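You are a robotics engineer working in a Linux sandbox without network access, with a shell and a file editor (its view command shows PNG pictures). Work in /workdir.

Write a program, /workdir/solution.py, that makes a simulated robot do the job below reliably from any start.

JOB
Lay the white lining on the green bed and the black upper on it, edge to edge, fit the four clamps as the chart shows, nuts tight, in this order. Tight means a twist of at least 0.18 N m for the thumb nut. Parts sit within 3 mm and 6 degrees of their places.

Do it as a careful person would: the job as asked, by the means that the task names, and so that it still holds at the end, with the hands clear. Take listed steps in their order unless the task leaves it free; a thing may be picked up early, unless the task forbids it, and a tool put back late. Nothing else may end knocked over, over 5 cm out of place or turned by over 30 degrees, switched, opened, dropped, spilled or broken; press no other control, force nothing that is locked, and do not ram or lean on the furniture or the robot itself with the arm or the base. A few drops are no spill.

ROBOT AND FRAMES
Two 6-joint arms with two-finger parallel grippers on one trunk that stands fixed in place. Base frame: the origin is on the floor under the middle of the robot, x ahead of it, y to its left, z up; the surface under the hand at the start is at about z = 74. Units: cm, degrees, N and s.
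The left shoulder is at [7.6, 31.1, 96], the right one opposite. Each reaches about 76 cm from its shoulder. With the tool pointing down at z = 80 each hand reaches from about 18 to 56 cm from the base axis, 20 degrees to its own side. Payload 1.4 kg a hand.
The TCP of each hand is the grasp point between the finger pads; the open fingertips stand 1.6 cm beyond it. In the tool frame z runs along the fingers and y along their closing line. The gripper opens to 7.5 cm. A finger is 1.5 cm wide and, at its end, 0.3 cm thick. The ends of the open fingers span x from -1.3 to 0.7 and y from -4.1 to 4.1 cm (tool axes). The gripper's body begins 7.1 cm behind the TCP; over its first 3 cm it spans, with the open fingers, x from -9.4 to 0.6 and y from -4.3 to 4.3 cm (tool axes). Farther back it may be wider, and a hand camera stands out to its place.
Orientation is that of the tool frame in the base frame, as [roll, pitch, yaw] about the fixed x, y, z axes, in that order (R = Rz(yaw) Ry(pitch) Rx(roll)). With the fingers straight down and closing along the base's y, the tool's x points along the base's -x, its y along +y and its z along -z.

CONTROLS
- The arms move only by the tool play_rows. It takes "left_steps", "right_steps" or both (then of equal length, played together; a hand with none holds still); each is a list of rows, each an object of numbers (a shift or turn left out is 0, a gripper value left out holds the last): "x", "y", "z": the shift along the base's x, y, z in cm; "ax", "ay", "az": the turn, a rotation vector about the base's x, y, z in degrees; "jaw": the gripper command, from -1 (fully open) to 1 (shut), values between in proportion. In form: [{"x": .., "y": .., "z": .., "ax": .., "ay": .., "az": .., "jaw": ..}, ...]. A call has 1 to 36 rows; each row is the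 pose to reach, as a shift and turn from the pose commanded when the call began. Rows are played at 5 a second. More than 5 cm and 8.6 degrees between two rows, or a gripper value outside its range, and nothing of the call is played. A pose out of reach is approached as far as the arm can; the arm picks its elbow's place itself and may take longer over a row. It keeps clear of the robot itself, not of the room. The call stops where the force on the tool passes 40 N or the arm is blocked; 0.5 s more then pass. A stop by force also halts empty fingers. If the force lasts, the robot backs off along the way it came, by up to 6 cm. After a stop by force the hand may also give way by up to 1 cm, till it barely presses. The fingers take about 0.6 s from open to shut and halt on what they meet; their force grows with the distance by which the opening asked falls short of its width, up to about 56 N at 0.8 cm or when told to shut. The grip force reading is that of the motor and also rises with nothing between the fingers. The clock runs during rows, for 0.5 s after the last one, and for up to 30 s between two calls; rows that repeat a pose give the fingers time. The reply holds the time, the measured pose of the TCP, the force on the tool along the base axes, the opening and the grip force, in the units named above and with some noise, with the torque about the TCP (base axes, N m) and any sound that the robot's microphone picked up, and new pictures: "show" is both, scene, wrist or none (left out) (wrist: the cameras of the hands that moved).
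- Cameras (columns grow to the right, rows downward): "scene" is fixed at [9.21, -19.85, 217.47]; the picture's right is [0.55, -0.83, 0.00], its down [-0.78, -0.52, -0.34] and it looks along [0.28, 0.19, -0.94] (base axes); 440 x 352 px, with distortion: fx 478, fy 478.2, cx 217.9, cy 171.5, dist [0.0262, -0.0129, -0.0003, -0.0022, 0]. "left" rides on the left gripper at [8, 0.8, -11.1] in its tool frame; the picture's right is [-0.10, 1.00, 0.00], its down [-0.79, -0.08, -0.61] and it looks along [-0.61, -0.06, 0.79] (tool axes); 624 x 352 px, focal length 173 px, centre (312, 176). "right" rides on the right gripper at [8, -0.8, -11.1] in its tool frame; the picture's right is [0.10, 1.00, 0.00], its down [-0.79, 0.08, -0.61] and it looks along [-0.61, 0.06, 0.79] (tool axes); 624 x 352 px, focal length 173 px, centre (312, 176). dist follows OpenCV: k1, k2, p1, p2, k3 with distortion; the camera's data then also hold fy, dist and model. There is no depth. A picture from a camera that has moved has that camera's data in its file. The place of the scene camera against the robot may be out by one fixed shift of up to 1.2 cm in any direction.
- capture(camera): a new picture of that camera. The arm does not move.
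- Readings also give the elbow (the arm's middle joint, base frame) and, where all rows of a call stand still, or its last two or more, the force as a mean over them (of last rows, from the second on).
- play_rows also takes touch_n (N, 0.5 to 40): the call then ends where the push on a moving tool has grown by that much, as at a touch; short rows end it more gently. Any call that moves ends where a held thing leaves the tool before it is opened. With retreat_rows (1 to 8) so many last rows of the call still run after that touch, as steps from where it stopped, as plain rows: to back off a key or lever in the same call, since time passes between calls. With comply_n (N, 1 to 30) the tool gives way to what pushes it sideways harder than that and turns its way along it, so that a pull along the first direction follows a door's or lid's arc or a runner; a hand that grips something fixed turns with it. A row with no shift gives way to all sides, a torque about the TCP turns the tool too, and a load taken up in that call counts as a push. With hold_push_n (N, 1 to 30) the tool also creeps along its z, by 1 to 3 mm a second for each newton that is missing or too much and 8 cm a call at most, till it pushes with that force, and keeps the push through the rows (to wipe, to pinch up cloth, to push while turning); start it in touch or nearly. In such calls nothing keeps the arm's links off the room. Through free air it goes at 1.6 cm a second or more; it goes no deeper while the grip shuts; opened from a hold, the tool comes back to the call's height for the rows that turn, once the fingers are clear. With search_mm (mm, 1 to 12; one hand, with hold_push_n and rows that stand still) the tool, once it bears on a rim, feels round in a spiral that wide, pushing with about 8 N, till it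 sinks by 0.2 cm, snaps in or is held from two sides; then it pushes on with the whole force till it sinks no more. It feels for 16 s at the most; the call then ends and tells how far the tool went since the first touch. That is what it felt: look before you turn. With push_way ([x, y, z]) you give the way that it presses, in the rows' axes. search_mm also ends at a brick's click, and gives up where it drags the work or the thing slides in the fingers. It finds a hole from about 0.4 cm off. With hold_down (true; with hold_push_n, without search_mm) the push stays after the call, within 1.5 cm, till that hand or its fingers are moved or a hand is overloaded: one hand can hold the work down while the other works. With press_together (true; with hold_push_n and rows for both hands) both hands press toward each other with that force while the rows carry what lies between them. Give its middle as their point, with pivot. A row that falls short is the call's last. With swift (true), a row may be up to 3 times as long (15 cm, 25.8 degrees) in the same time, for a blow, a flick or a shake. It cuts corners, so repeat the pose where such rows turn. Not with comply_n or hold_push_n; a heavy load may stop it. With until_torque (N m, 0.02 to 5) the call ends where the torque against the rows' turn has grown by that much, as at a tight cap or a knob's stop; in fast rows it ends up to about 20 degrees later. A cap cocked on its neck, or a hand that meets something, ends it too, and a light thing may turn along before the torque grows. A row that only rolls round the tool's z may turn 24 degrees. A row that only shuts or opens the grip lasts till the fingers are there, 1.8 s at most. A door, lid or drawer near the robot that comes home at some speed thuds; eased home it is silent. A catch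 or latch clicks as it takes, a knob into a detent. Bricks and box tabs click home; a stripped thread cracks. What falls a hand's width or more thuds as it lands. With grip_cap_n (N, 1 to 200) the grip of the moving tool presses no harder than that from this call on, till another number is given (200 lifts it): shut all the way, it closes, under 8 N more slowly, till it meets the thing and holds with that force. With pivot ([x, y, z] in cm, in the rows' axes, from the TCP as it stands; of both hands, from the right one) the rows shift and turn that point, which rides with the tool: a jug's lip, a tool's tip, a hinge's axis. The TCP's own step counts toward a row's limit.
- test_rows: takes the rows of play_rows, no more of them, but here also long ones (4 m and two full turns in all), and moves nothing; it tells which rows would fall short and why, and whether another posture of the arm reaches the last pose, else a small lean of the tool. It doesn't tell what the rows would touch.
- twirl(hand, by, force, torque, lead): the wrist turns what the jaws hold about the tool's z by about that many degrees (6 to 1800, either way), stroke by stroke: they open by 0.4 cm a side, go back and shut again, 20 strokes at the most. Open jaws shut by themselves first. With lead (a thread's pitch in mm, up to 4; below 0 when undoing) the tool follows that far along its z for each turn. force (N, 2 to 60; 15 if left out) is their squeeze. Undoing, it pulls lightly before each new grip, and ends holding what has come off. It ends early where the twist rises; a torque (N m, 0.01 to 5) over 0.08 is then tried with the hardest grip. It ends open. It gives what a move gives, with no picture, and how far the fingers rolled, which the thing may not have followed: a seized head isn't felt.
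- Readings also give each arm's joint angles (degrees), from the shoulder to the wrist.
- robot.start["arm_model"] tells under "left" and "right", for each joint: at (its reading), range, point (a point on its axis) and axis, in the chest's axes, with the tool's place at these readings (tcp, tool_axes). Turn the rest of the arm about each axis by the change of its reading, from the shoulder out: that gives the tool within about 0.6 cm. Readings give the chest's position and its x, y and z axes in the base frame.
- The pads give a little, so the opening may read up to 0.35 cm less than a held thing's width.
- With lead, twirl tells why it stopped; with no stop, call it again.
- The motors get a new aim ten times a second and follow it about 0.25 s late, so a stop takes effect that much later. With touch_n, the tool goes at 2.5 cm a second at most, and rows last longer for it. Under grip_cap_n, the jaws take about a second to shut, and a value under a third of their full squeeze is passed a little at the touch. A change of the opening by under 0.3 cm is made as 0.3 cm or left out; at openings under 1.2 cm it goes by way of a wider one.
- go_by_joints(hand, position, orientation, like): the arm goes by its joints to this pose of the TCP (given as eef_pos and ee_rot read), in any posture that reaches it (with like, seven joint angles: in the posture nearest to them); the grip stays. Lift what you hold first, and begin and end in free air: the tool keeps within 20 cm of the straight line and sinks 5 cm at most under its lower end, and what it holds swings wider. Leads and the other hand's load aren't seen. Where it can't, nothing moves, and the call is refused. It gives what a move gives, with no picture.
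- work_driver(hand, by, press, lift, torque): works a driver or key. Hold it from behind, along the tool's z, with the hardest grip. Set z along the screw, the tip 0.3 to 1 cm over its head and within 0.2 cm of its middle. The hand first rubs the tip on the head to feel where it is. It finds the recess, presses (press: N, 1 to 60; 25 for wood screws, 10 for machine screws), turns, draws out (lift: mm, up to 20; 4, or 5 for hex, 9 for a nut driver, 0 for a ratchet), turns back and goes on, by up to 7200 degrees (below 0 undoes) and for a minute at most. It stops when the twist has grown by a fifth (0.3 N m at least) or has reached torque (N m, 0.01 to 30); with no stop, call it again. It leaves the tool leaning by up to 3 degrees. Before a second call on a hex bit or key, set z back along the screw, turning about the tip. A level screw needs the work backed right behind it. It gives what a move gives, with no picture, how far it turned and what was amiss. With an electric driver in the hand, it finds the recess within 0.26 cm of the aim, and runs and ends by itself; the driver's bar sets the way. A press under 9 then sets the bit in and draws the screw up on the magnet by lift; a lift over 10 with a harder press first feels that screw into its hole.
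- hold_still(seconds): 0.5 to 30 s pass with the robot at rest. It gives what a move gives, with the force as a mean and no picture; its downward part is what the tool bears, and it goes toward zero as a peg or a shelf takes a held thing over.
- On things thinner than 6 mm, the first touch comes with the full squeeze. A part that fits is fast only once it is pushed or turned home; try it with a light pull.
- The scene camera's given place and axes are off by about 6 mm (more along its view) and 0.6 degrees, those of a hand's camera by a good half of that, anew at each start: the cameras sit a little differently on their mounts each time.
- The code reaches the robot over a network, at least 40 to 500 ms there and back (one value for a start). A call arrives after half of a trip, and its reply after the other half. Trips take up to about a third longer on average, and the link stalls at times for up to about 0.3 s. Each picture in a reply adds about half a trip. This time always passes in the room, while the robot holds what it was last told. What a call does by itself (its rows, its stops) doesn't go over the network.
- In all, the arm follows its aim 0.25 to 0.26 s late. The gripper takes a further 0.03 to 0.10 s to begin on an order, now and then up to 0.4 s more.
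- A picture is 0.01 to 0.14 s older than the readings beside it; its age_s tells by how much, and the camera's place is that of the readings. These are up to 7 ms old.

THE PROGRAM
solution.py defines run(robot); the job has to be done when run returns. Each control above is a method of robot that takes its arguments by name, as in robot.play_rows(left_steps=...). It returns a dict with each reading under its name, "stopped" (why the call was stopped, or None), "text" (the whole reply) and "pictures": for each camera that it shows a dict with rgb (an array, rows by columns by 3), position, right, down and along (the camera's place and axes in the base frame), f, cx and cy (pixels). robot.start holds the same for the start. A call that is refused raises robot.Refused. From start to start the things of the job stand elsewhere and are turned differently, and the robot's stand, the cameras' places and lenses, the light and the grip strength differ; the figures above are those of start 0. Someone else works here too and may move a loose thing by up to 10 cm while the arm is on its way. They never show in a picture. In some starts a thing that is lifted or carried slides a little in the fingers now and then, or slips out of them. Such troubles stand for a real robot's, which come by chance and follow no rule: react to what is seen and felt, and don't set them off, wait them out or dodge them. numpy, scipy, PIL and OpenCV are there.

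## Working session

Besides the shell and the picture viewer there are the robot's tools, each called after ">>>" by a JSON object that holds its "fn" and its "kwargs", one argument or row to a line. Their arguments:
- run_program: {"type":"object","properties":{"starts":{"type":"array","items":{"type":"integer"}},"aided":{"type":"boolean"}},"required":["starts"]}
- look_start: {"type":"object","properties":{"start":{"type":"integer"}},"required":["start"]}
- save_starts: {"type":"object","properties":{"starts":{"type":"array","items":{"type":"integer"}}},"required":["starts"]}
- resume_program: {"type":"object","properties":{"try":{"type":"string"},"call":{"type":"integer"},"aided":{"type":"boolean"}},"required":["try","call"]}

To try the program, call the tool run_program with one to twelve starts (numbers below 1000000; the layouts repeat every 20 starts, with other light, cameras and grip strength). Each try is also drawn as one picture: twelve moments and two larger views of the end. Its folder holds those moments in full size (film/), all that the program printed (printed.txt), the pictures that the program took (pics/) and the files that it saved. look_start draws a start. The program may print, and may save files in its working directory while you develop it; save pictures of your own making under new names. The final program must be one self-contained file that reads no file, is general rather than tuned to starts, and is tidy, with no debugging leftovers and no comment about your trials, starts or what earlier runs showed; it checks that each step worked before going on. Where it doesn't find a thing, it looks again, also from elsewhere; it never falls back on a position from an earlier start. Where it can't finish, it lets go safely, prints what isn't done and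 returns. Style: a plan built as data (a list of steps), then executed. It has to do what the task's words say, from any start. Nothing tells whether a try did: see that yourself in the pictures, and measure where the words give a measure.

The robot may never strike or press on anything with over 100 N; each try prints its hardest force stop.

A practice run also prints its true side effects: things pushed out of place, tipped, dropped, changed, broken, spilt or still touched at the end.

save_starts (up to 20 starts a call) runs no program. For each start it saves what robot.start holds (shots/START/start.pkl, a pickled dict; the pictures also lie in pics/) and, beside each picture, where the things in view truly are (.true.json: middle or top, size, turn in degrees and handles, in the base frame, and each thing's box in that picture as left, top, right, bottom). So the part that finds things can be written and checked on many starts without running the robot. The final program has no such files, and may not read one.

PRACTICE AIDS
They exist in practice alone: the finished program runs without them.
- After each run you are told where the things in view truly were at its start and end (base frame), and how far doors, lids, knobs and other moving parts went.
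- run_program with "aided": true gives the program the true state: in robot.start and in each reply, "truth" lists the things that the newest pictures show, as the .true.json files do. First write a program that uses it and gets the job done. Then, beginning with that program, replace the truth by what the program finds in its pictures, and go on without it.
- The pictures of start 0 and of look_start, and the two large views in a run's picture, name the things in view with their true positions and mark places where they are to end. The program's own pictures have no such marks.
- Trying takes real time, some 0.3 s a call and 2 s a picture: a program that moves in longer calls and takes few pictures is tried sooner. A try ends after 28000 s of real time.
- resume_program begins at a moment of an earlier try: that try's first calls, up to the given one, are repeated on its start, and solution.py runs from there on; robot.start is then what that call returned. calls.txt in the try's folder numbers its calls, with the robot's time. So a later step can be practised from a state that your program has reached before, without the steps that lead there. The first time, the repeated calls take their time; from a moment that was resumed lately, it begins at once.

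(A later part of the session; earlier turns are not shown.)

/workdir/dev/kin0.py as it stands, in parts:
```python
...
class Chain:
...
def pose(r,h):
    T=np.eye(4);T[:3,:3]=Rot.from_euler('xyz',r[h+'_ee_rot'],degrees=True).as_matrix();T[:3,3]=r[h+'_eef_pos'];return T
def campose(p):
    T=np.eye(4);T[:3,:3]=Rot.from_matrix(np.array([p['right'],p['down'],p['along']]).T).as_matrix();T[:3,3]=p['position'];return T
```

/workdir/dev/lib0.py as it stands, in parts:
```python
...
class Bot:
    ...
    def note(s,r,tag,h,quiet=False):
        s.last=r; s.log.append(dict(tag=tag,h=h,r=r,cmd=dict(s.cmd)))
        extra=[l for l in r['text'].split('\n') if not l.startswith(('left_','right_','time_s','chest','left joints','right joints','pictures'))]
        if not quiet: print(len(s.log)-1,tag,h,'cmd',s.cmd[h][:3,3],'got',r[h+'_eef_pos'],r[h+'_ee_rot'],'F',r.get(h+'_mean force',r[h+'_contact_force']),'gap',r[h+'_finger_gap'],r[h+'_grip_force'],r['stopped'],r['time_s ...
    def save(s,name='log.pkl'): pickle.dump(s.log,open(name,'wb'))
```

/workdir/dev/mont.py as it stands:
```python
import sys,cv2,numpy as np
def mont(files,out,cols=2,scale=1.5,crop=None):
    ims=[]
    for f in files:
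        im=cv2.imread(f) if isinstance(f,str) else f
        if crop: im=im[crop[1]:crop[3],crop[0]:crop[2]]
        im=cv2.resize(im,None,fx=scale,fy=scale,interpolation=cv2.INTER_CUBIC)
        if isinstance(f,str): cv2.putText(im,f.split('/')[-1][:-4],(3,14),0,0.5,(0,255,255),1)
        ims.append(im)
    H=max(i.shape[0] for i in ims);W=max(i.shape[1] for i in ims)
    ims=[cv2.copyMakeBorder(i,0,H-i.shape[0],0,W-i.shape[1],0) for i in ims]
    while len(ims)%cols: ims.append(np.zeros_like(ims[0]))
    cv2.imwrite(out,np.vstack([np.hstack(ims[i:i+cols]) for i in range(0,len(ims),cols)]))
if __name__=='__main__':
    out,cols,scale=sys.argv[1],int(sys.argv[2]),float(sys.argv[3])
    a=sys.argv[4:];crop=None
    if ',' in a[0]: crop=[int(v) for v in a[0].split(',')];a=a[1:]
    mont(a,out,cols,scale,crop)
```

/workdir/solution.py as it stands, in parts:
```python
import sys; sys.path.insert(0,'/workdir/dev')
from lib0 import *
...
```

View /workdir/v/a.png

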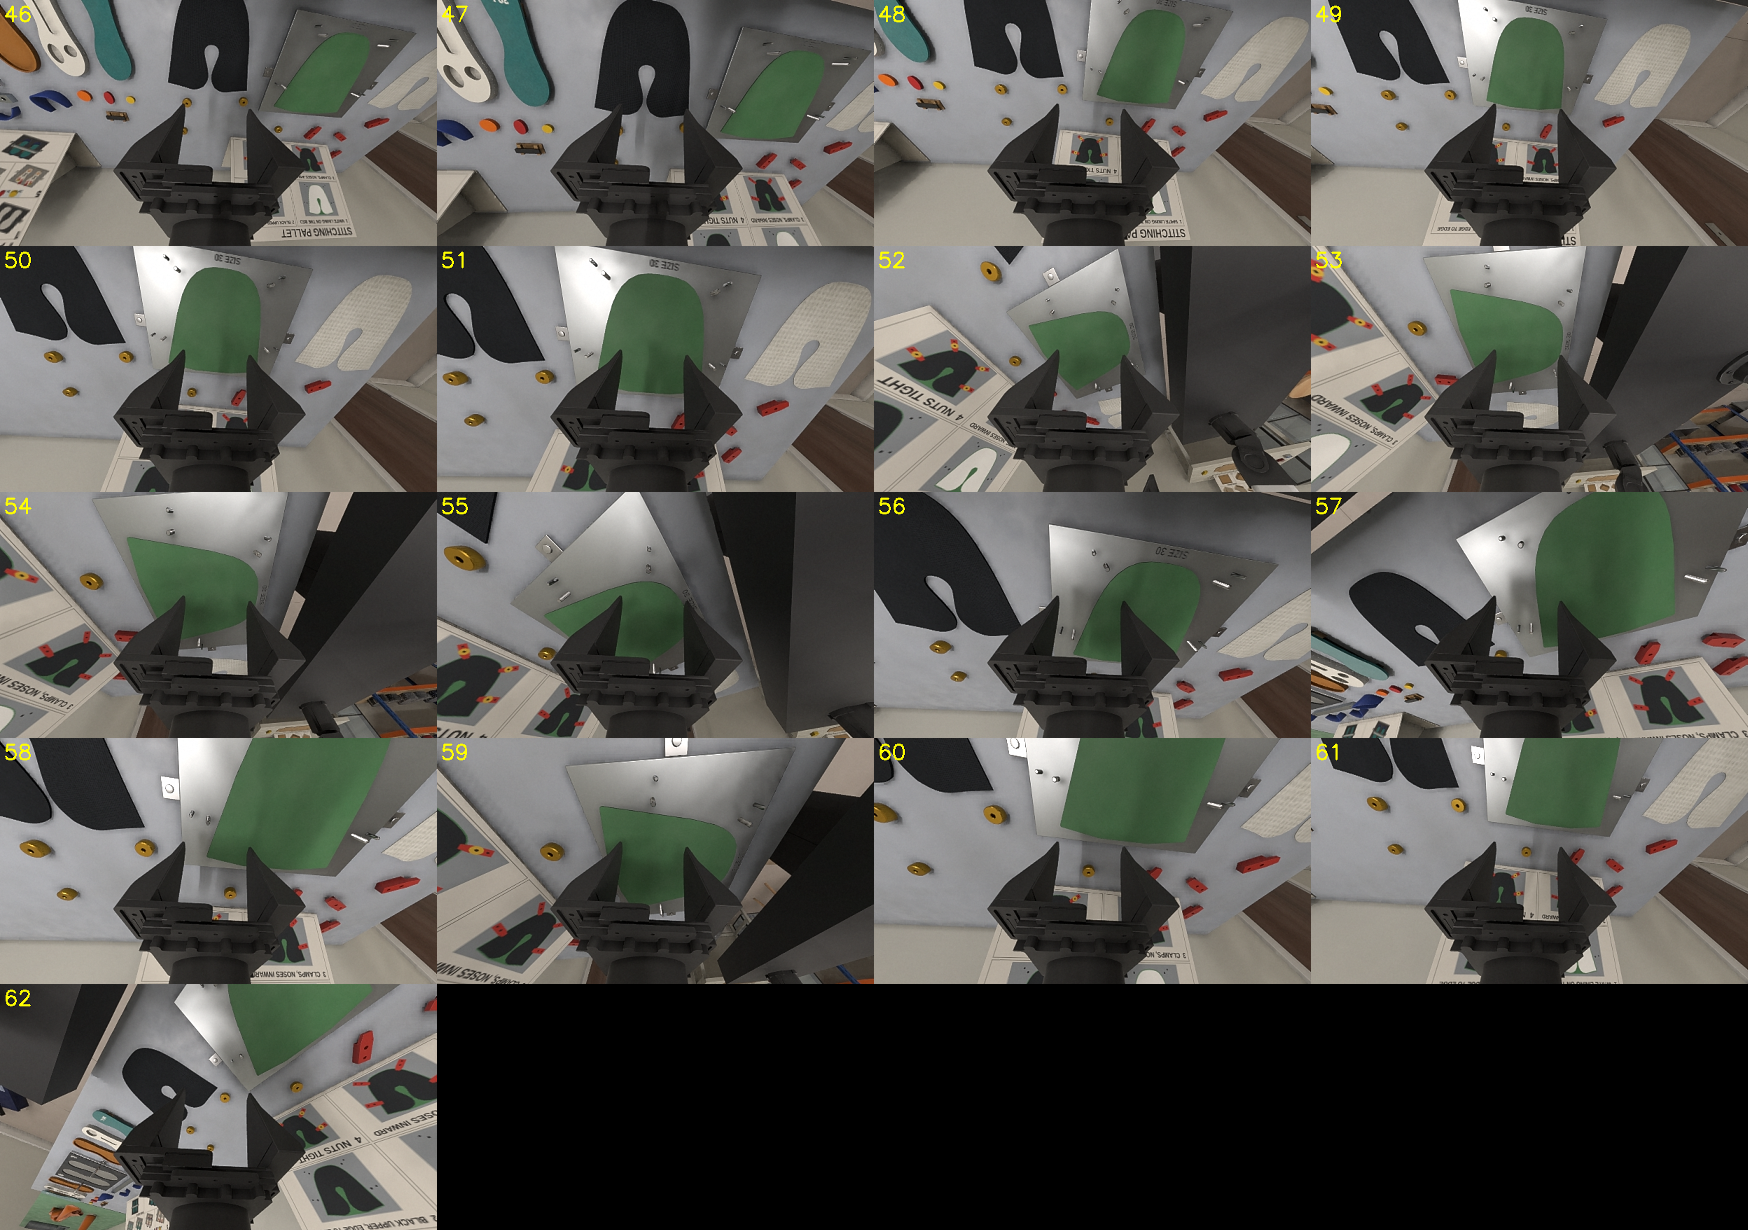

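```bash
cd /workdir; cat > dev/geo0.py <<'E'
import numpy as np,cv2,pickle
from kin0 import *
from scipy.optimize import least_squares
from scipy import ndimage as ndi
np.set_printoptions(precision=2,suppress=True,linewidth=200)
def proj(p,C,X):
    Y=(np.asarray(X,float)-C[:3,3])@C[:3,:3]
    return Y[...,:2]/Y[...,2:]*p['f']+[p['cx'],p['cy']]
def back(p,C,uv,z):
    uv=np.asarray(uv,float);d=np.concatenate([(uv-[p['cx'],p['cy']])/p['f'],np.ones(uv.shape[:-1]+(1,))],-1)@C[:3,:3].T
    return C[:3,3]+d*((z-C[2,3])/d[...,2:])
def pert(C,x):
    D=C.copy();D[:3,:3]=Rot.from_rotvec(x[3:6]).as_matrix()@C[:3,:3];D[:3,3]+=x[:3];return D
def rect(p,C,z,x0,x1,y0,y1,res=0.05):
    xs=np.arange(x1,x0,-res);ys=np.arange(y1,y0,-res)
    X=np.stack(list(np.meshgrid(xs,ys,indexing='ij'))+[np.full((len(xs),len(ys)),z)],-1)
    uv=proj(p,C,X).astype(np.float32)
    return cv2.remap(p['rgb'],uv[...,0],uv[...,1],cv2.INTER_CUBIC)[:,:,::-1].copy()
def zoom(p,u,v,r=12,k=10):
    M=np.array([[k,0,(r-u)*k],[0,k,(r-v)*k]],float)
    return cv2.warpAffine(p['rgb'],M,(2*r*k,2*r*k),flags=cv2.INTER_CUBIC)[:,:,::-1].copy()
E
cat > /tmp/t.py <<'E'
import sys;sys.path.insert(0,'/workdir/dev')
from geo0 import *
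from mont import mont
log=pickle.load(open('runs/004_start1/log.pkl','rb'))
p=log[49]['r']['pictures']['right'];C=campose(p)
im=cv2.resize(p['rgb'][:,:,::-1],None,fx=3,fy=3,interpolation=cv2.INTER_CUBIC)[:620]
X=np.array([[38.5,20.1,74.2],[38.5,41.9,74.2],[38.5,-42.9,74.3],[38.5,-21.1,74.3],[41.8,-21.5,75.4],[51.4,-5.9,75.4],[43.7,-37.9,75.4],[54.7,-39.3,75.4],[20.4,31,74.2]])
for u,v in proj(p,C,X): cv2.circle(im,(int(u*3+1),int(v*3+1)),3,(255,0,255),-1)
for u in range(0,624,50): cv2.putText(im,str(u),(u*3,12),0,0.4,(0,255,255),1);cv2.line(im,(u*3+1,0),(u*3+1,6),(0,255,255))
cv2.imwrite('v/a.png',im)
for i,e in enumerate(log):
    if e['tag']=='view' and i%3==0:
        h=e['h'];X=np.linalg.inv(pose(e['r'],h))@campose(e['r']['pictures'][h]);print(h,X[:3,3],Rot.from_matrix(X[:3,:3]).as_euler('xyz',degrees=True),e['r']['pictures'][h]['age_s'])
E
python3 /tmp/t.py
```

```text
left [  8.01   0.73 -11.13] [-37.68   0.11  95.62] 0.044
left [  8.     0.69 -11.14] [-37.65   0.11  95.57] 0.031
left [  7.93   0.78 -11.14] [-37.64  -0.03  95.54] 0.04
left [  7.94   0.75 -11.12] [-37.63   0.01  95.51] 0.032
left [  8.     0.7  -11.14] [-37.66   0.1   95.54] 0.054
left [  7.99   0.7  -11.13] [-37.67   0.11  95.59] 0.051
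right [  7.99  -0.87 -11.06] [-37.66   0.18  84.41] 0.054
right [  7.98  -0.84 -11.05] [-37.74   0.19  84.41] 0.05
right [  8.11  -0.84 -11.01] [-37.9    0.04  84.43] 0.026
right [  7.98  -0.82 -11.05] [-37.64   0.11  84.42] 0.048
right [  7.98  -0.89 -11.03] [-37.64   0.2   84.38] 0.047
```

View /workdir/v/a.png

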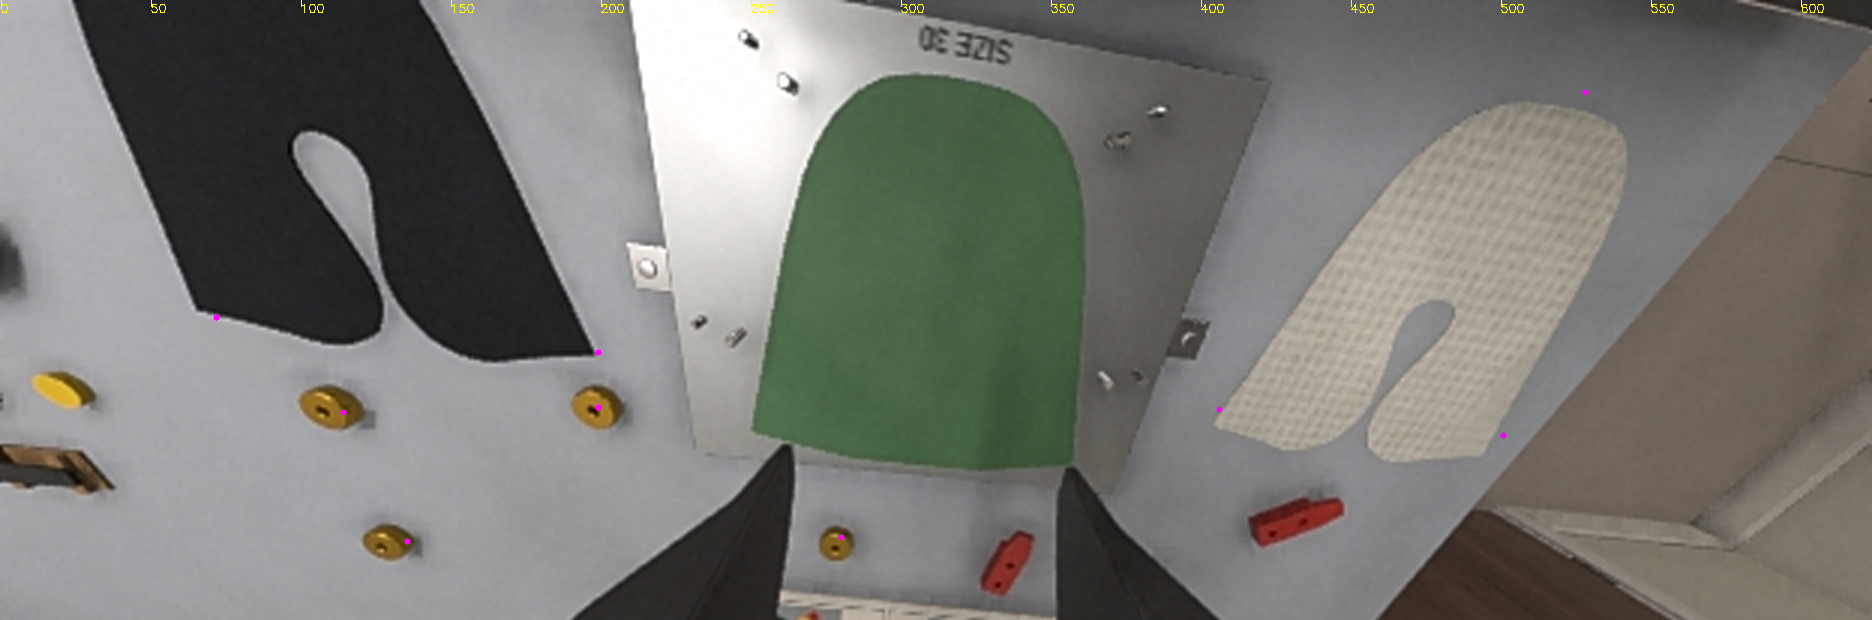

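```bash
cd /workdir; cat > /tmp/t.py <<'E'
import sys;sys.path.insert(0,'/workdir/dev')
from geo0 import *
from mont import mont
log=pickle.load(open('runs/004_start1/log.pkl','rb'))
p=log[49]['r']['pictures']['right'];C=campose(p)
X=np.array([[38.5,20.1,74.2],[38.5,41.9,74.2],[38.5,-42.9,74.3],[38.5,-21.1,74.3],[41.8,-21.5,75.4],[51.4,-5.9,75.4],[43.7,-37.9,75.4],[54.7,-39.3,75.4]])
uv=(np.array([(1213,425),(1484,455),(196,309),(597,355),(594,411),(835,548),(324,411),(381,547)])-1)/3
r=least_squares(lambda x:(proj(p,pert(C,x),X)-uv).ravel(),np.zeros(6))
print(r.x[:3],np.degrees(r.x[3:]),r.fun)
C=pert(C,r.x);np.save('dev/C49.npy',C)
im=rect(p,C,74.8,15,45,-20,45,0.04)
for x in range(15,45,5): cv2.putText(im,str(x),(0,int((45-x)/0.04)),0,0.4,(0,255,255));cv2.line(im,(0,int((45-x)/0.04)),(10,int((45-x)/0.04)),(0,255,255))
for y in range(-20,45,5): cv2.putText(im,str(y),(int((45-y)/0.04),12),0,0.4,(0,255,255));cv2.line(im,(int((45-y)/0.04),0),(int((45-y)/0.04),10),(0,255,255))
cv2.imwrite('v/a.png',im)
E
python3 /tmp/t.py
```

```text
[ 1.28 -0.87  0.44] [0.68 3.08 1.67] [ 0.06 -0.15 -0.17  0.15  0.11 -0.03 -0.31 -0.15 -0.23 -0.11  0.44  0.35 -0.14 -0.15  0.34  0.21]
```

View /workdir/v/a.png

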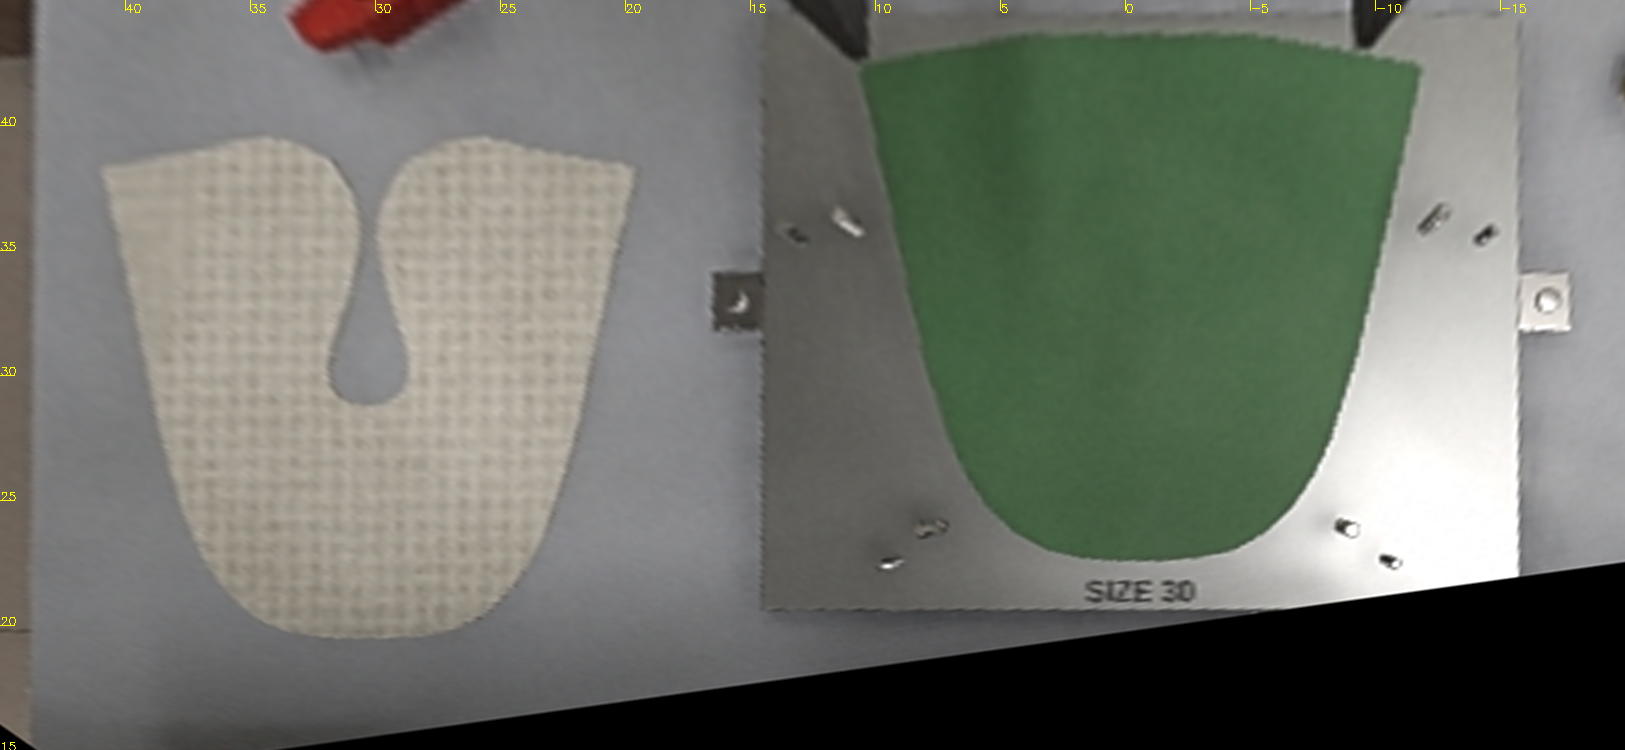

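```bash
cd /workdir; cat >> dev/geo0.py <<'E'
def resample(P,n=None,step=None,closed=False):
    P=np.asarray(P,float)
    if closed:P=np.vstack([P,P[:1]])
    s=np.r_[0,np.cumsum(np.linalg.norm(np.diff(P,axis=0),axis=1))]
    n=n or max(2,int(round(s[-1]/step))+1)
    t=np.linspace(0,s[-1],n)
    Q=np.stack([np.interp(t,s,P[:,k]) for k in range(P.shape[1])],1)
    return Q[:-1] if closed else Q
def hand_mask(p):
    return None
def edges(F,uv,n,R,minc,block=None):
    """F higher inside; n outward normal in picture"""
    t=np.arange(-R-2,R+2.01,0.5);tan=np.stack([-n[:,1],n[:,0]],1)
    prof=0
    for k in (-1,0,1):
        S=(uv+k*tan)[:,None]+t[None,:,None]*n[:,None]
        prof=prof+cv2.remap(F,S[...,0].astype(np.float32),S[...,1].astype(np.float32),cv2.INTER_LINEAR,borderMode=cv2.BORDER_REPLICATE)/3
    g=-ndi.gaussian_filter1d(prof,1.6,axis=1,order=1)*2
    gg=g[:,4:-4];i=gg.argmax(1)+4;k=np.arange(len(uv))
    a,b,c=g[k,i-1],g[k,i],g[k,i+1]
    off=t[i]+0.5*np.clip(0.5*(a-c)/np.minimum(a-2*b+c,-1e-9),-1,1)
    e=uv+off[:,None]*n
    H,W=F.shape
    ok=(b>minc)&(b>=a)&(b>=c)&(e[:,0]>3)&(e[:,0]<W-4)&(e[:,1]>3)&(e[:,1]<H-4)
    if block is not None:
        ii=np.clip(np.round(e).astype(int),0,[W-1,H-1]);ok&=~block[ii[:,1],ii[:,0]]
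    return e,ok,b
E
cat > dev/ba.py <<'E'
import sys;sys.path.insert(0,'/workdir/dev')
from geo0 import *
from scipy.interpolate import CubicSpline
log=pickle.load(open('runs/004_start1/log.pkl','rb'))
st=log[0]['r']
views=[(i,e['h'],e['r']) for i,e in enumerate(log) if e['tag']=='view']
# gripper masks
blk={}
for h in('left','right'):
    m=np.percentile([v[2]['pictures'][h]['rgb'].max(2) for v in views if v[1]==h],80,axis=0)<85
    m[:135]=0
    blk[h]=ndi.binary_dilation(ndi.binary_opening(m,iterations=1),iterations=4)
px=lambda P,ox,oy:np.array([(45-v*0.04-ox,45-u*0.04-oy) for u,v in P])
# half outlines (y>0), picked
k=(96-74.2+11.5)/(96-74.8+11.5)
def fix(P): 
    C=np.load('dev/C49.npy');return (P-C[:2,3])*((C[2,3]-74.2)/(C[2,3]-74.8))+C[:2,3]
cl1=fix(px([(368,637),(320,637),(280,629),(245,610),(215,575),(185,515),(160,420),(130,300),(102,167)],0,0))-[30,31]
cl2=fix(px([(102,167),(160,160),(215,150),(260,138),(300,141),(335,162),(355,195),(360,235),(350,290),(335,335),(329,370),(340,396),(368,405)],0,0))-[30,31]
cl1[0,1]=0;cl2[-1,1]=0
bd1=px([(1141,561),(1090,559),(1050,549),(1010,526),(975,487),(948,425),(918,330),(890,200),(861,66)],32.8,-0.6);bd1[0,1]=0
bd2=px([(861,66),(940,50),(1020,35),(1141,34)],32.8,-0.6);bd2[-1,1]=0
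def curve(P,n):
    s=np.r_[0,np.cumsum(np.linalg.norm(np.diff(P,axis=0),axis=1))];return resample(CubicSpline(s,P)(np.linspace(0,s[-1],300)),n)
pieces={'cl1':curve(cl1,40),'cl2':curve(cl2,48),'bd1':curve(bd1,40),'bd2':resample(bd2,18)}
def normals(P):
    T=np.gradient(P,axis=0);T/=np.linalg.norm(T,axis=1)[:,None];return np.stack([-T[:,1],T[:,0]],1)
G=dict(px=32.8,py=-0.6,pa=0,zb=74.9,zp=74.7,hw=15.15,x0=-11.9,x1=11.9,lx=30,ux=30,ly=31,uy=-32)
GK=['px','py','pa','zb','zp','hw','x0','x1']
def model(G,pieces):
    out=[]
    def add(name,P,N,o,a,z,feat,idx):
        for sg in(1,-1):
            c,s=np.cos(a),np.sin(a);R=np.array([[c,-s],[s,c]])
            X=(P*[1,sg])@R.T+o;Nn=(N*[1,sg])@R.T
            out.append((name,np.c_[X,np.full(len(X),z)],np.c_[Nn,np.zeros(len(X))],feat,idx))
    for k in('cl1','cl2'):
        P=pieces[k];N=normals(P);i=np.arange(len(P))
        add(k,P,N,[G['lx'],G['ly']],0,74.15,'warm',i);add(k,P,N,[G['ux'],G['uy']],0,74.25,'dark',i)
    for k in('bd1','bd2'):
        P=pieces[k];add(k,P,normals(P),[G['px'],G['py']],G['pa'],G['zb'],'green',np.arange(len(P)))
    t=np.linspace(0.05,0.95,12)[:,None]
    a,b,c,d=np.array([G['x0'],0]),np.array([G['x0'],G['hw']]),np.array([G['x1'],G['hw']]),np.array([G['x1'],0])
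    for u,v in((a,b),(b,c),(c,d)):
        P=u+(v-u)*t;add('pl',P,normals(P),[G['px'],G['py']],G['pa'],G['zp'],'warm2',np.arange(12))
    return out
def feats(p):
    I=p['rgb'].astype(np.float32);R,Gn,B=I[...,0],I[...,1],I[...,2]
    return dict(warm=(R+Gn)/2-B,warm2=cv2.GaussianBlur((R+Gn)/2-B,(0,0),0.7),dark=-I.mean(2),green=Gn-(R+B)/2)
MINC=dict(warm=3,warm2=1.2,dark=10,green=4)
def measure(v,C,M,R,use):
    i,h,r=v;p=r['pictures'][h];F=feats(p);obs=[]
    for j,(name,X,N,feat,idx) in enumerate(M):
        if feat not in use: continue
        Z=((X-C[:3,3])@C[:3,:3])[:,2]
        uv=proj(p,C,X);T=np.stack([-N[:,1],N[:,0],N[:,2]],1)
        t=proj(p,C,X+0.01*T)-uv;t/=np.linalg.norm(t,axis=1)[:,None];n=np.stack([t[:,1],-t[:,0]],1)
        n*=np.sign(((proj(p,C,X+0.01*N)-uv)*n).sum(1))[:,None]
        e,ok,b=edges(F[feat],uv,n,R,MINC[feat],blk[h])
        ok&=(Z>3)&(np.linalg.norm(proj(p,C,X+N)-uv,axis=1)>2.5)
        if name!='pl':
            if name[-1]=='1':ok[-2:]=False
            else: ok[:2]=False
        if feat in('dark','warm2'): ok&=((X-C[:3,3])*N).sum(1)>0
        obs.append((j,np.nonzero(ok)[0],e[ok],n[ok]))
    return obs
def resid(v,C,M,obs):
    p=v[2]['pictures'][v[1]]
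    return np.concatenate([((proj(p,C,M[j][1][k])-e)*n).sum(1) for j,k,e,n in obs])
M=model(G,pieces)
corr={}
ch={h:Chain(st,h) for h in('left','right')}
CS={}
def track(v,C,Rs=(25,18,12,8,5,3,3)):
    for R in Rs:
        obs=measure(v,C,M,R,('green','dark','warm') if R>6 else MINC)
        r=least_squares(lambda x:np.r_[resid(v,pert(C,x),M,obs),x[:3]*1,x[3:]*20],np.zeros(6),loss='cauchy',f_scale=max(0.5,R/6));C=pert(C,r.x)
    return C,np.median(abs(r.fun)),len(r.fun)
for h,first in(('right',49),('left',6)):
    vs=[v for v in views if v[1]==h];v0=[v for v in vs if v[0]==first][0]
    C0=np.load('dev/C49.npy') if h=='right' else campose(v0[2]['pictures'][h])
    C0,m,n=track(v0,C0);D=np.linalg.inv(campose(v0[2]['pictures'][h]))@C0
    for v in vs:
        res=[track(v,campose(v[2]['pictures'][h])@d) for d in (D,np.eye(4))]
        C,m,n=max(res,key=lambda a:a[2]/(a[1]+0.2));CS[v[0]]=C;print(v[0],h,round(m,2),n)
# joint refinement
for it in range(6):
    M=model(G,pieces);O={v[0]:measure(v,CS[v[0]],M,2.5,MINC) for v in views}
    keys=list(pieces);offs=np.cumsum([0]+[len(pieces[k]) for k in keys]);nP=offs[-1];nG=len(GK);nV=len(views)
    rows=[];rs=[]
    import scipy.sparse as sp
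    dM=[]
    for k in GK:
        G2=dict(G);G2[k]+=1e-4;dM.append(model(G2,pieces))
    for a,v in enumerate(views):
        C=CS[v[0]];obs=O[v[0]];r0=resid(v,C,M,obs);Jv=np.zeros((len(r0),nP+nG+6*nV))
        for d in range(6):
            x=np.zeros(6);x[d]=1e-5;Jv[:,nP+nG+6*a+d]=(resid(v,pert(C,x),M,obs)-r0)/1e-5
        for d in range(nG): Jv[:,nP+d]=(resid(v,C,dM[d],obs)-r0)/1e-4
        M2=[(n,X+1e-4*N,N,f,i) for n,X,N,f,i in M];dn=(resid(v,C,M2,obs)-r0)/1e-4;o=0
        for j,k,e,n in obs:
            if M[j][0] in keys: Jv[np.arange(o,o+len(k)),offs[keys.index(M[j][0])]+k]=dn[o:o+len(k)]
            o+=len(k)
        w=1/np.sqrt(1+(r0/0.4)**2);rows.append(Jv*w[:,None]);rs.append(r0*w)
    A=np.vstack(rows);r=np.concatenate(rs);H=A.T@A+1e-2*np.eye(A.shape[1])
    for a in range(len(keys)):
        n=offs[a+1]-offs[a];D2=np.diff(np.eye(n),2,axis=0);H[offs[a]:offs[a+1],offs[a]:offs[a+1]]+=300*D2.T@D2+1*np.eye(n)
    x=-np.linalg.solve(H,A.T@r)
    for a,k in enumerate(keys): pieces[k]=pieces[k]+normals(pieces[k])*x[offs[a]:offs[a+1],None]
    for d,k in enumerate(GK):G[k]+=x[nP+d]
    for a,v in enumerate(views): CS[v[0]]=pert(CS[v[0]],x[nP+nG+6*a:nP+nG+6*a+6])
    print(it,np.median(abs(r)),{k:round(G[k],3) for k in GK})
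pickle.dump((G,pieces,CS,blk),open('dev/ba.pkl','wb'))
for k in pieces: print(k,pieces[k][::3].round(2).tolist(),pieces[k][-1])
E
time python3 dev/ba.py | tr '\n' ';'
```

```text
46 right 0.53 397;47 right 0.64 349;48 right 0.51 401;49 right 0.49 408;50 right 0.45 373;51 right 0.47 345;52 right 0.36 202;53 right 0.36 185;54 right 0.39 147;55 right 0.34 116;56 right 0.65 302;57 right 0.41 175;58 right 0.48 183;59 right 0.21 100;60 right 0.57 195;61 right 0.53 287;62 right 0.31 170;3 left 0.45 325;4 left 0.48 296;5 left 0.48 334;6 left 0.44 373;7 left 0.53 334;8 left 0.58 304;9 left 0.23 165;10 left 0.32 123;11 left 0.27 118;12 left 0.28 116;13 left 0.64 294;14 left 0.48 220;15 left 0.51 181;16 left 0.33 89;17 left 0.57 150;18 left 0.45 216;19 left 0.32 219;0 0.3042041221596871 {'px': np.float64(32.729), 'py': np.float64(-0.508), 'pa': np.float64(0.0), 'zb': np.float64(75.056), 'zp': np.float64(74.758), 'hw': np.float64(15.138), 'x0': np.float64(-12.1), 'x1': np.float64(11.797)};1 0.16097661310295486 {'px': np.float64(32.712), 'py': np.float64(-0.49), 'pa': np.float64(-0.0), 'zb': np.float64(75.083), 'zp': np.float64(74.767), 'hw': np.float64(15.133), 'x0': np.float64(-12.113), 'x1': np.float64(11.77)};2 0.13676583506237688 {'px': np.float64(32.704), 'py': np.float64(-0.482), 'pa': np.float64(-0.0), 'zb': np.float64(75.092), 'zp': np.float64(74.767), 'hw': np.float64(15.133), 'x0': np.float64(-12.119), 'x1': np.float64(11.765)};3 0.132272960652893 {'px': np.float64(32.701), 'py': np.float64(-0.479), 'pa': np.float64(-0.0), 'zb': np.float64(75.095), 'zp': np.float64(74.765), 'hw': np.float64(15.133), 'x0': np.float64(-12.121), 'x1': np.float64(11.764)};4 0.1303336317092829 {'px': np.float64(32.699), 'py': np.float64(-0.477), 'pa': np.float64(-0.0), 'zb': np.float64(75.096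), 'zp': np.float64(74.764), 'hw': np.float64(15.134), 'x0': np.float64(-12.122), 'x1': np.float64(11.764)};5 0.12941026297748115 {'px': np.float64(32.698), 'py': np.float64(-0.476), 'pa': np.float64(-0.0), 'zb': np.float64(75.097), 'zp': np.float64(74.764), 'hw': np.float64(15.134), 'x0': np.float64(-12.122), 'x1': np.float64(11.765)};cl1 [[-10.67, -0.0], [-10.6, 1.87], [-10.25, 3.71], [-9.24, 5.31], [-7.75, 6.48], [-6.06, 7.33], [-4.26, 7.91], [-2.46, 8.45], [-0.63, 8.86], [1.2, 9.24], [3.02, 9.66], [4.85, 10.06], [6.68, 10.49], [8.51, 10.91]] [ 8.51 10.91];cl2 [[8.54, 10.71], [8.77, 9.38], [9.0, 8.06], [9.25, 6.75], [9.56, 5.45], [9.7, 4.1], [9.42, 2.83], [8.84, 1.72], [7.9, 0.94], [6.74, 0.46], [5.44, 0.36], [4.13, 0.56], [2.85, 0.93], [1.57, 1.36], [0.2, 1.61], [-0.98, 0.88]] [-1.21  0.  ];bd1 [[-10.1, 0.0], [-10.02, 1.91], [-9.62, 3.77], [-8.6, 5.37], [-7.14, 6.59], [-5.44, 7.48], [-3.6, 8.08], [-1.75, 8.64], [0.13, 9.06], [2.02, 9.49], [3.9, 9.92], [5.78, 10.35], [7.67, 10.78], [9.54, 11.22]] [ 9.54 11.22];bd2 [[9.55, 11.16], [9.9, 9.2], [10.25, 7.24], [10.6, 5.28], [10.74, 3.32], [10.74, 1.33]] [10.74 -0.  ];
real	0m12.977s
user	0m13.534s
sys	0m0.196s
```

```bash
cd /workdir; cat > dev/studs.py <<'E'
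import sys;sys.path.insert(0,'/workdir/dev')
from geo0 import *
from mont import mont
from scipy.optimize import minimize
log=pickle.load(open('runs/004_start1/log.pkl','rb'))
G,pieces,CS,blk=pickle.load(open('dev/ba.pkl','rb'))
O=np.array([G['px'],G['py'],0]);zp=G['zp']
V=[(i,e['h'],e['r']['pictures'][e['h']]) for i,e in enumerate(log) if e['tag']=='view']
GR={}
for i,h,p in V:
    g=np.log(p['rgb'].astype(np.float32).mean(2)+10);g=cv2.GaussianBlur(g,(0,0),0.5);GR[i]=(cv2.Sobel(g,cv2.CV_32F,1,0)/8,cv2.Sobel(g,cv2.CV_32F,0,1)/8)
def sil(C,x,y,r,z0,z1):
    c=np.array([x,y,0])+O;d=c[:2]-C[:2,3];d/=np.linalg.norm(d);s=np.array([-d[1],d[0],0]);d=np.r_[d,0]
    zs=np.linspace(z0,z1,8)[:,None]*[0,0,1]
    a=np.radians(np.linspace(-60,60,5))[:,None];cap=np.cos(a)*d+np.sin(a)*s
    X=np.vstack([c+zs+r*s,c+zs-r*s,c+[0,0,z1]+r*cap,c+[0,0,z0]-r*cap]);N=np.vstack([np.tile(s,(8,1)),np.tile(-s,(8,1)),cap,-cap])
    T=np.vstack([np.tile([0,0,1],(16,1)),np.cross(cap,[0,0,1]),np.cross(cap,[0,0,1])])
    return X,T
def score(x,y,r,hh):
    S=0
    for i,h,p in V:
        if h=='left':continue
        X,T=sil(CS[i],x,y,r,zp,zp+hh);uv=proj(p,CS[i],X);t=proj(p,CS[i],X+0.01*T)-uv;t/=np.linalg.norm(t,axis=1)[:,None]
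        if uv.min()<3 or uv[:,0].max()>620 or uv[:,1].max()>348 or blk[h][uv[:,1].astype(int),uv[:,0].astype(int)].any():continue
        gx,gy=[ndi.map_coordinates(g,uv[:,::-1].T,order=1) for g in GR[i]]
        S+=np.sqrt(abs(gx*t[:,1]-gy*t[:,0])+1e-3).sum()
    return S
res={}
for name,(x,y,hh) in dict(ns=(-8.7,8.0,2.6),np_=(-10.1,9.7,1.6),fs=(3.2,11.3,2.6),fp=(2.7,13.4,1.6)).items():
    for sg in(1,-1):
        best=max(((score(x+dx,sg*y+dy,0.28,hh),x+dx,sg*y+dy) for dx in np.arange(-.5,.51,.1) for dy in np.arange(-.5,.51,.1)))
        hb=max((score(best[1],best[2],0.28,k),k) for k in np.arange(0.9,3.4,0.1))[1]
        r=minimize(lambda a:-score(*a),[best[1],best[2],0.28,hb],method='Nelder-Mead',options=dict(initial_simplex=np.array([best[1],best[2],0.28,hb])+np.vstack([np.zeros(4),0.05*np.eye(4)]),xatol=2e-3,fatol=1e-2))
        print(name,sg,r.x.round(3));res[name,sg]=r.x
ims=[]
for i,key in [(57,('ns',1)),(57,('ns',-1)),(58,('fs',1)),(58,('fs',-1)),(55,('fs',-1)),(60,('fs',1)),(56,('ns',1)),(59,('fs',-1))]:
    p=log[i]['r']['pictures']['right'];x,y,r,hh=res[key];u,v=proj(p,CS[i],O+[x,y,zp+hh/2]);R=25;k=8
    im=zoom(p,u,v,R,k)
    for kk in(key,({'ns':'np_','fs':'fp'}[key[0]],key[1])):
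        x,y,r,hh=res[kk]
        for a,b in proj(p,CS[i],sil(CS[i],x,y,r,zp,zp+hh)[0]): cv2.circle(im,(int((a-u+R)*k),int((b-v+R)*k)),1,(0,0,255),-1)
    ims.append(im)
mont(ims,'v/a.png',4,1)
E
python3 dev/studs.py
```

```text
ns 1 [-8.8   8.17  0.17  2.  ]
ns -1 [-8.75 -7.97  0.28  0.65]
np_ 1 [-10.11   9.8    0.28   0.88]
np_ -1 [-10.08  -9.72   0.23   0.47]
fs 1 [ 3.09 11.44  0.2   1.55]
fs -1 [  3.1  -11.29   0.24   0.93]
fp 1 [ 2.68 13.61  0.23  1.61]
fp -1 [  2.69 -13.43   0.16   1.39]
```

View /workdir/v/a.png

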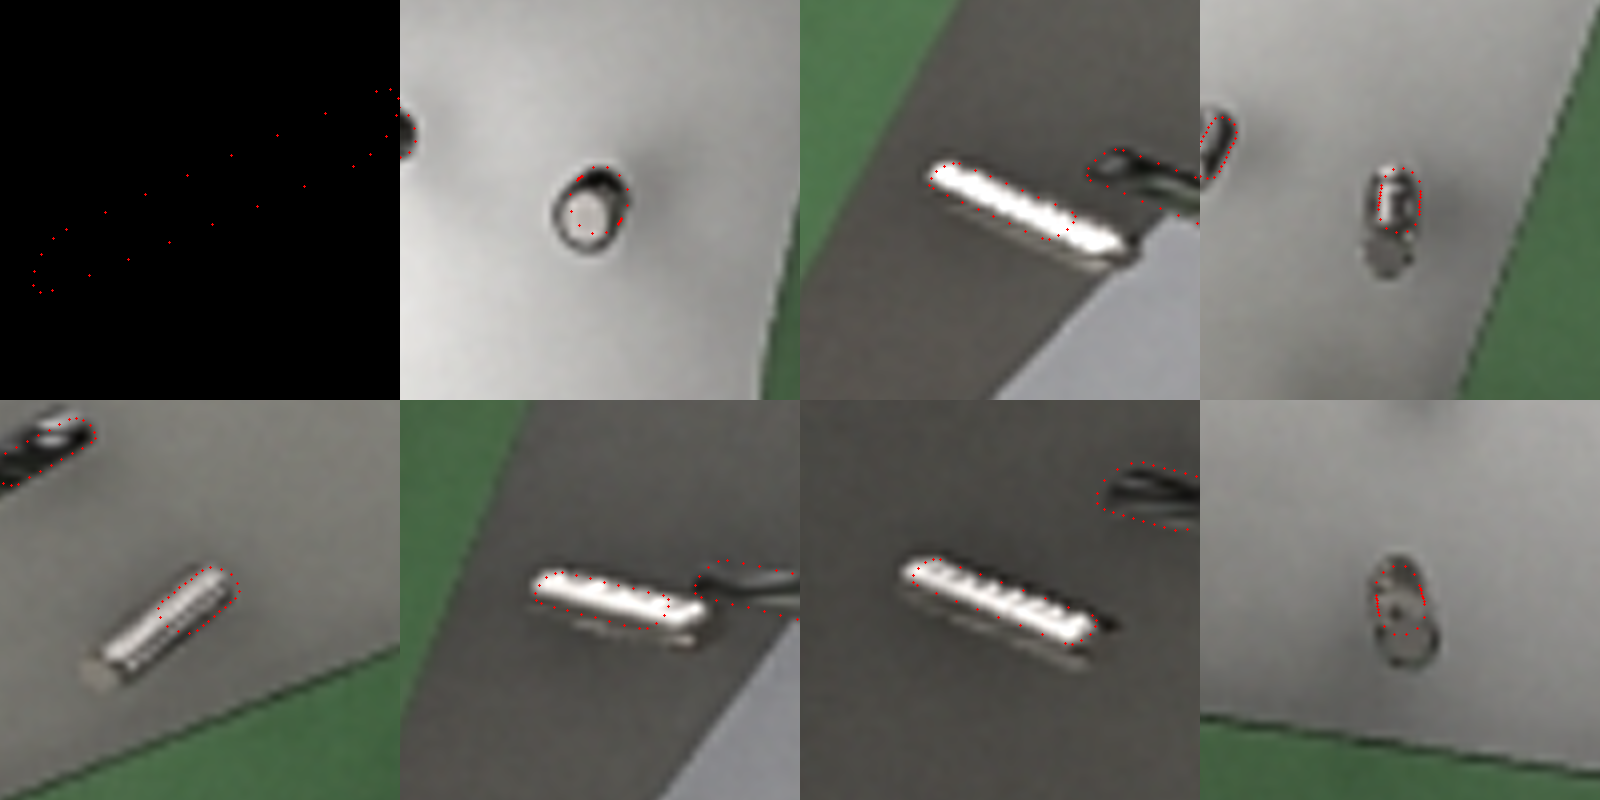

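```bash
cd /workdir; cat > /tmp/t.py <<'E'
exec(open('/workdir/dev/studs.py').read().split('res={}')[0])
S=dict(ns=(-8.75,8.0,0.3,2.3),np_=(-10.1,9.74,0.25,1.6),fs=(3.1,11.3,0.3,2.3),fp=(2.68,13.46,0.25,1.6))
ims=[]
for i,key in [(57,('ns',-1)),(55,('ns',-1)),(53,('ns',-1)),(54,('fs',-1)),(55,('fs',-1)),(58,('fs',-1)),(59,('fs',-1)),(56,('ns',-1)),(56,('ns',1)),(60,('fs',1)),(51,('ns',1)),(51,('fs',1)),(14,('ns',1)),(12,('fs',1)),(15,('fs',1))]:
    h=log[i]['h'];p=log[i]['r']['pictures'][h];sg=key[1];x,y,r,hh=S[key[0]];k2={'ns':'np_','fs':'fp'}[key[0]]
    u,v=proj(p,CS[i],O+[(x+S[k2][0])/2,sg*(y+S[k2][1])/2,zp+hh/2]);R=22;k=8
    im=zoom(p,u,v,R,k)
    for kk in(key[0],k2):
        x,y,r,hh=S[kk];a=np.linspace(0,6.28,13)
        X=np.vstack([sil(CS[i],x,sg*y,r,zp,zp+hh)[0],O+np.c_[x+r*np.cos(a),sg*y+r*np.sin(a),a*0+zp+hh]])
        for a,b in proj(p,CS[i],X): cv2.circle(im,(int((a-u+R)*k),int((b-v+R)*k)),1,(0,0,255),-1)
    ims.append(im)
mont(ims,'v/a.png',5,1)
E
python3 /tmp/t.py
```

```text
(no output)
```

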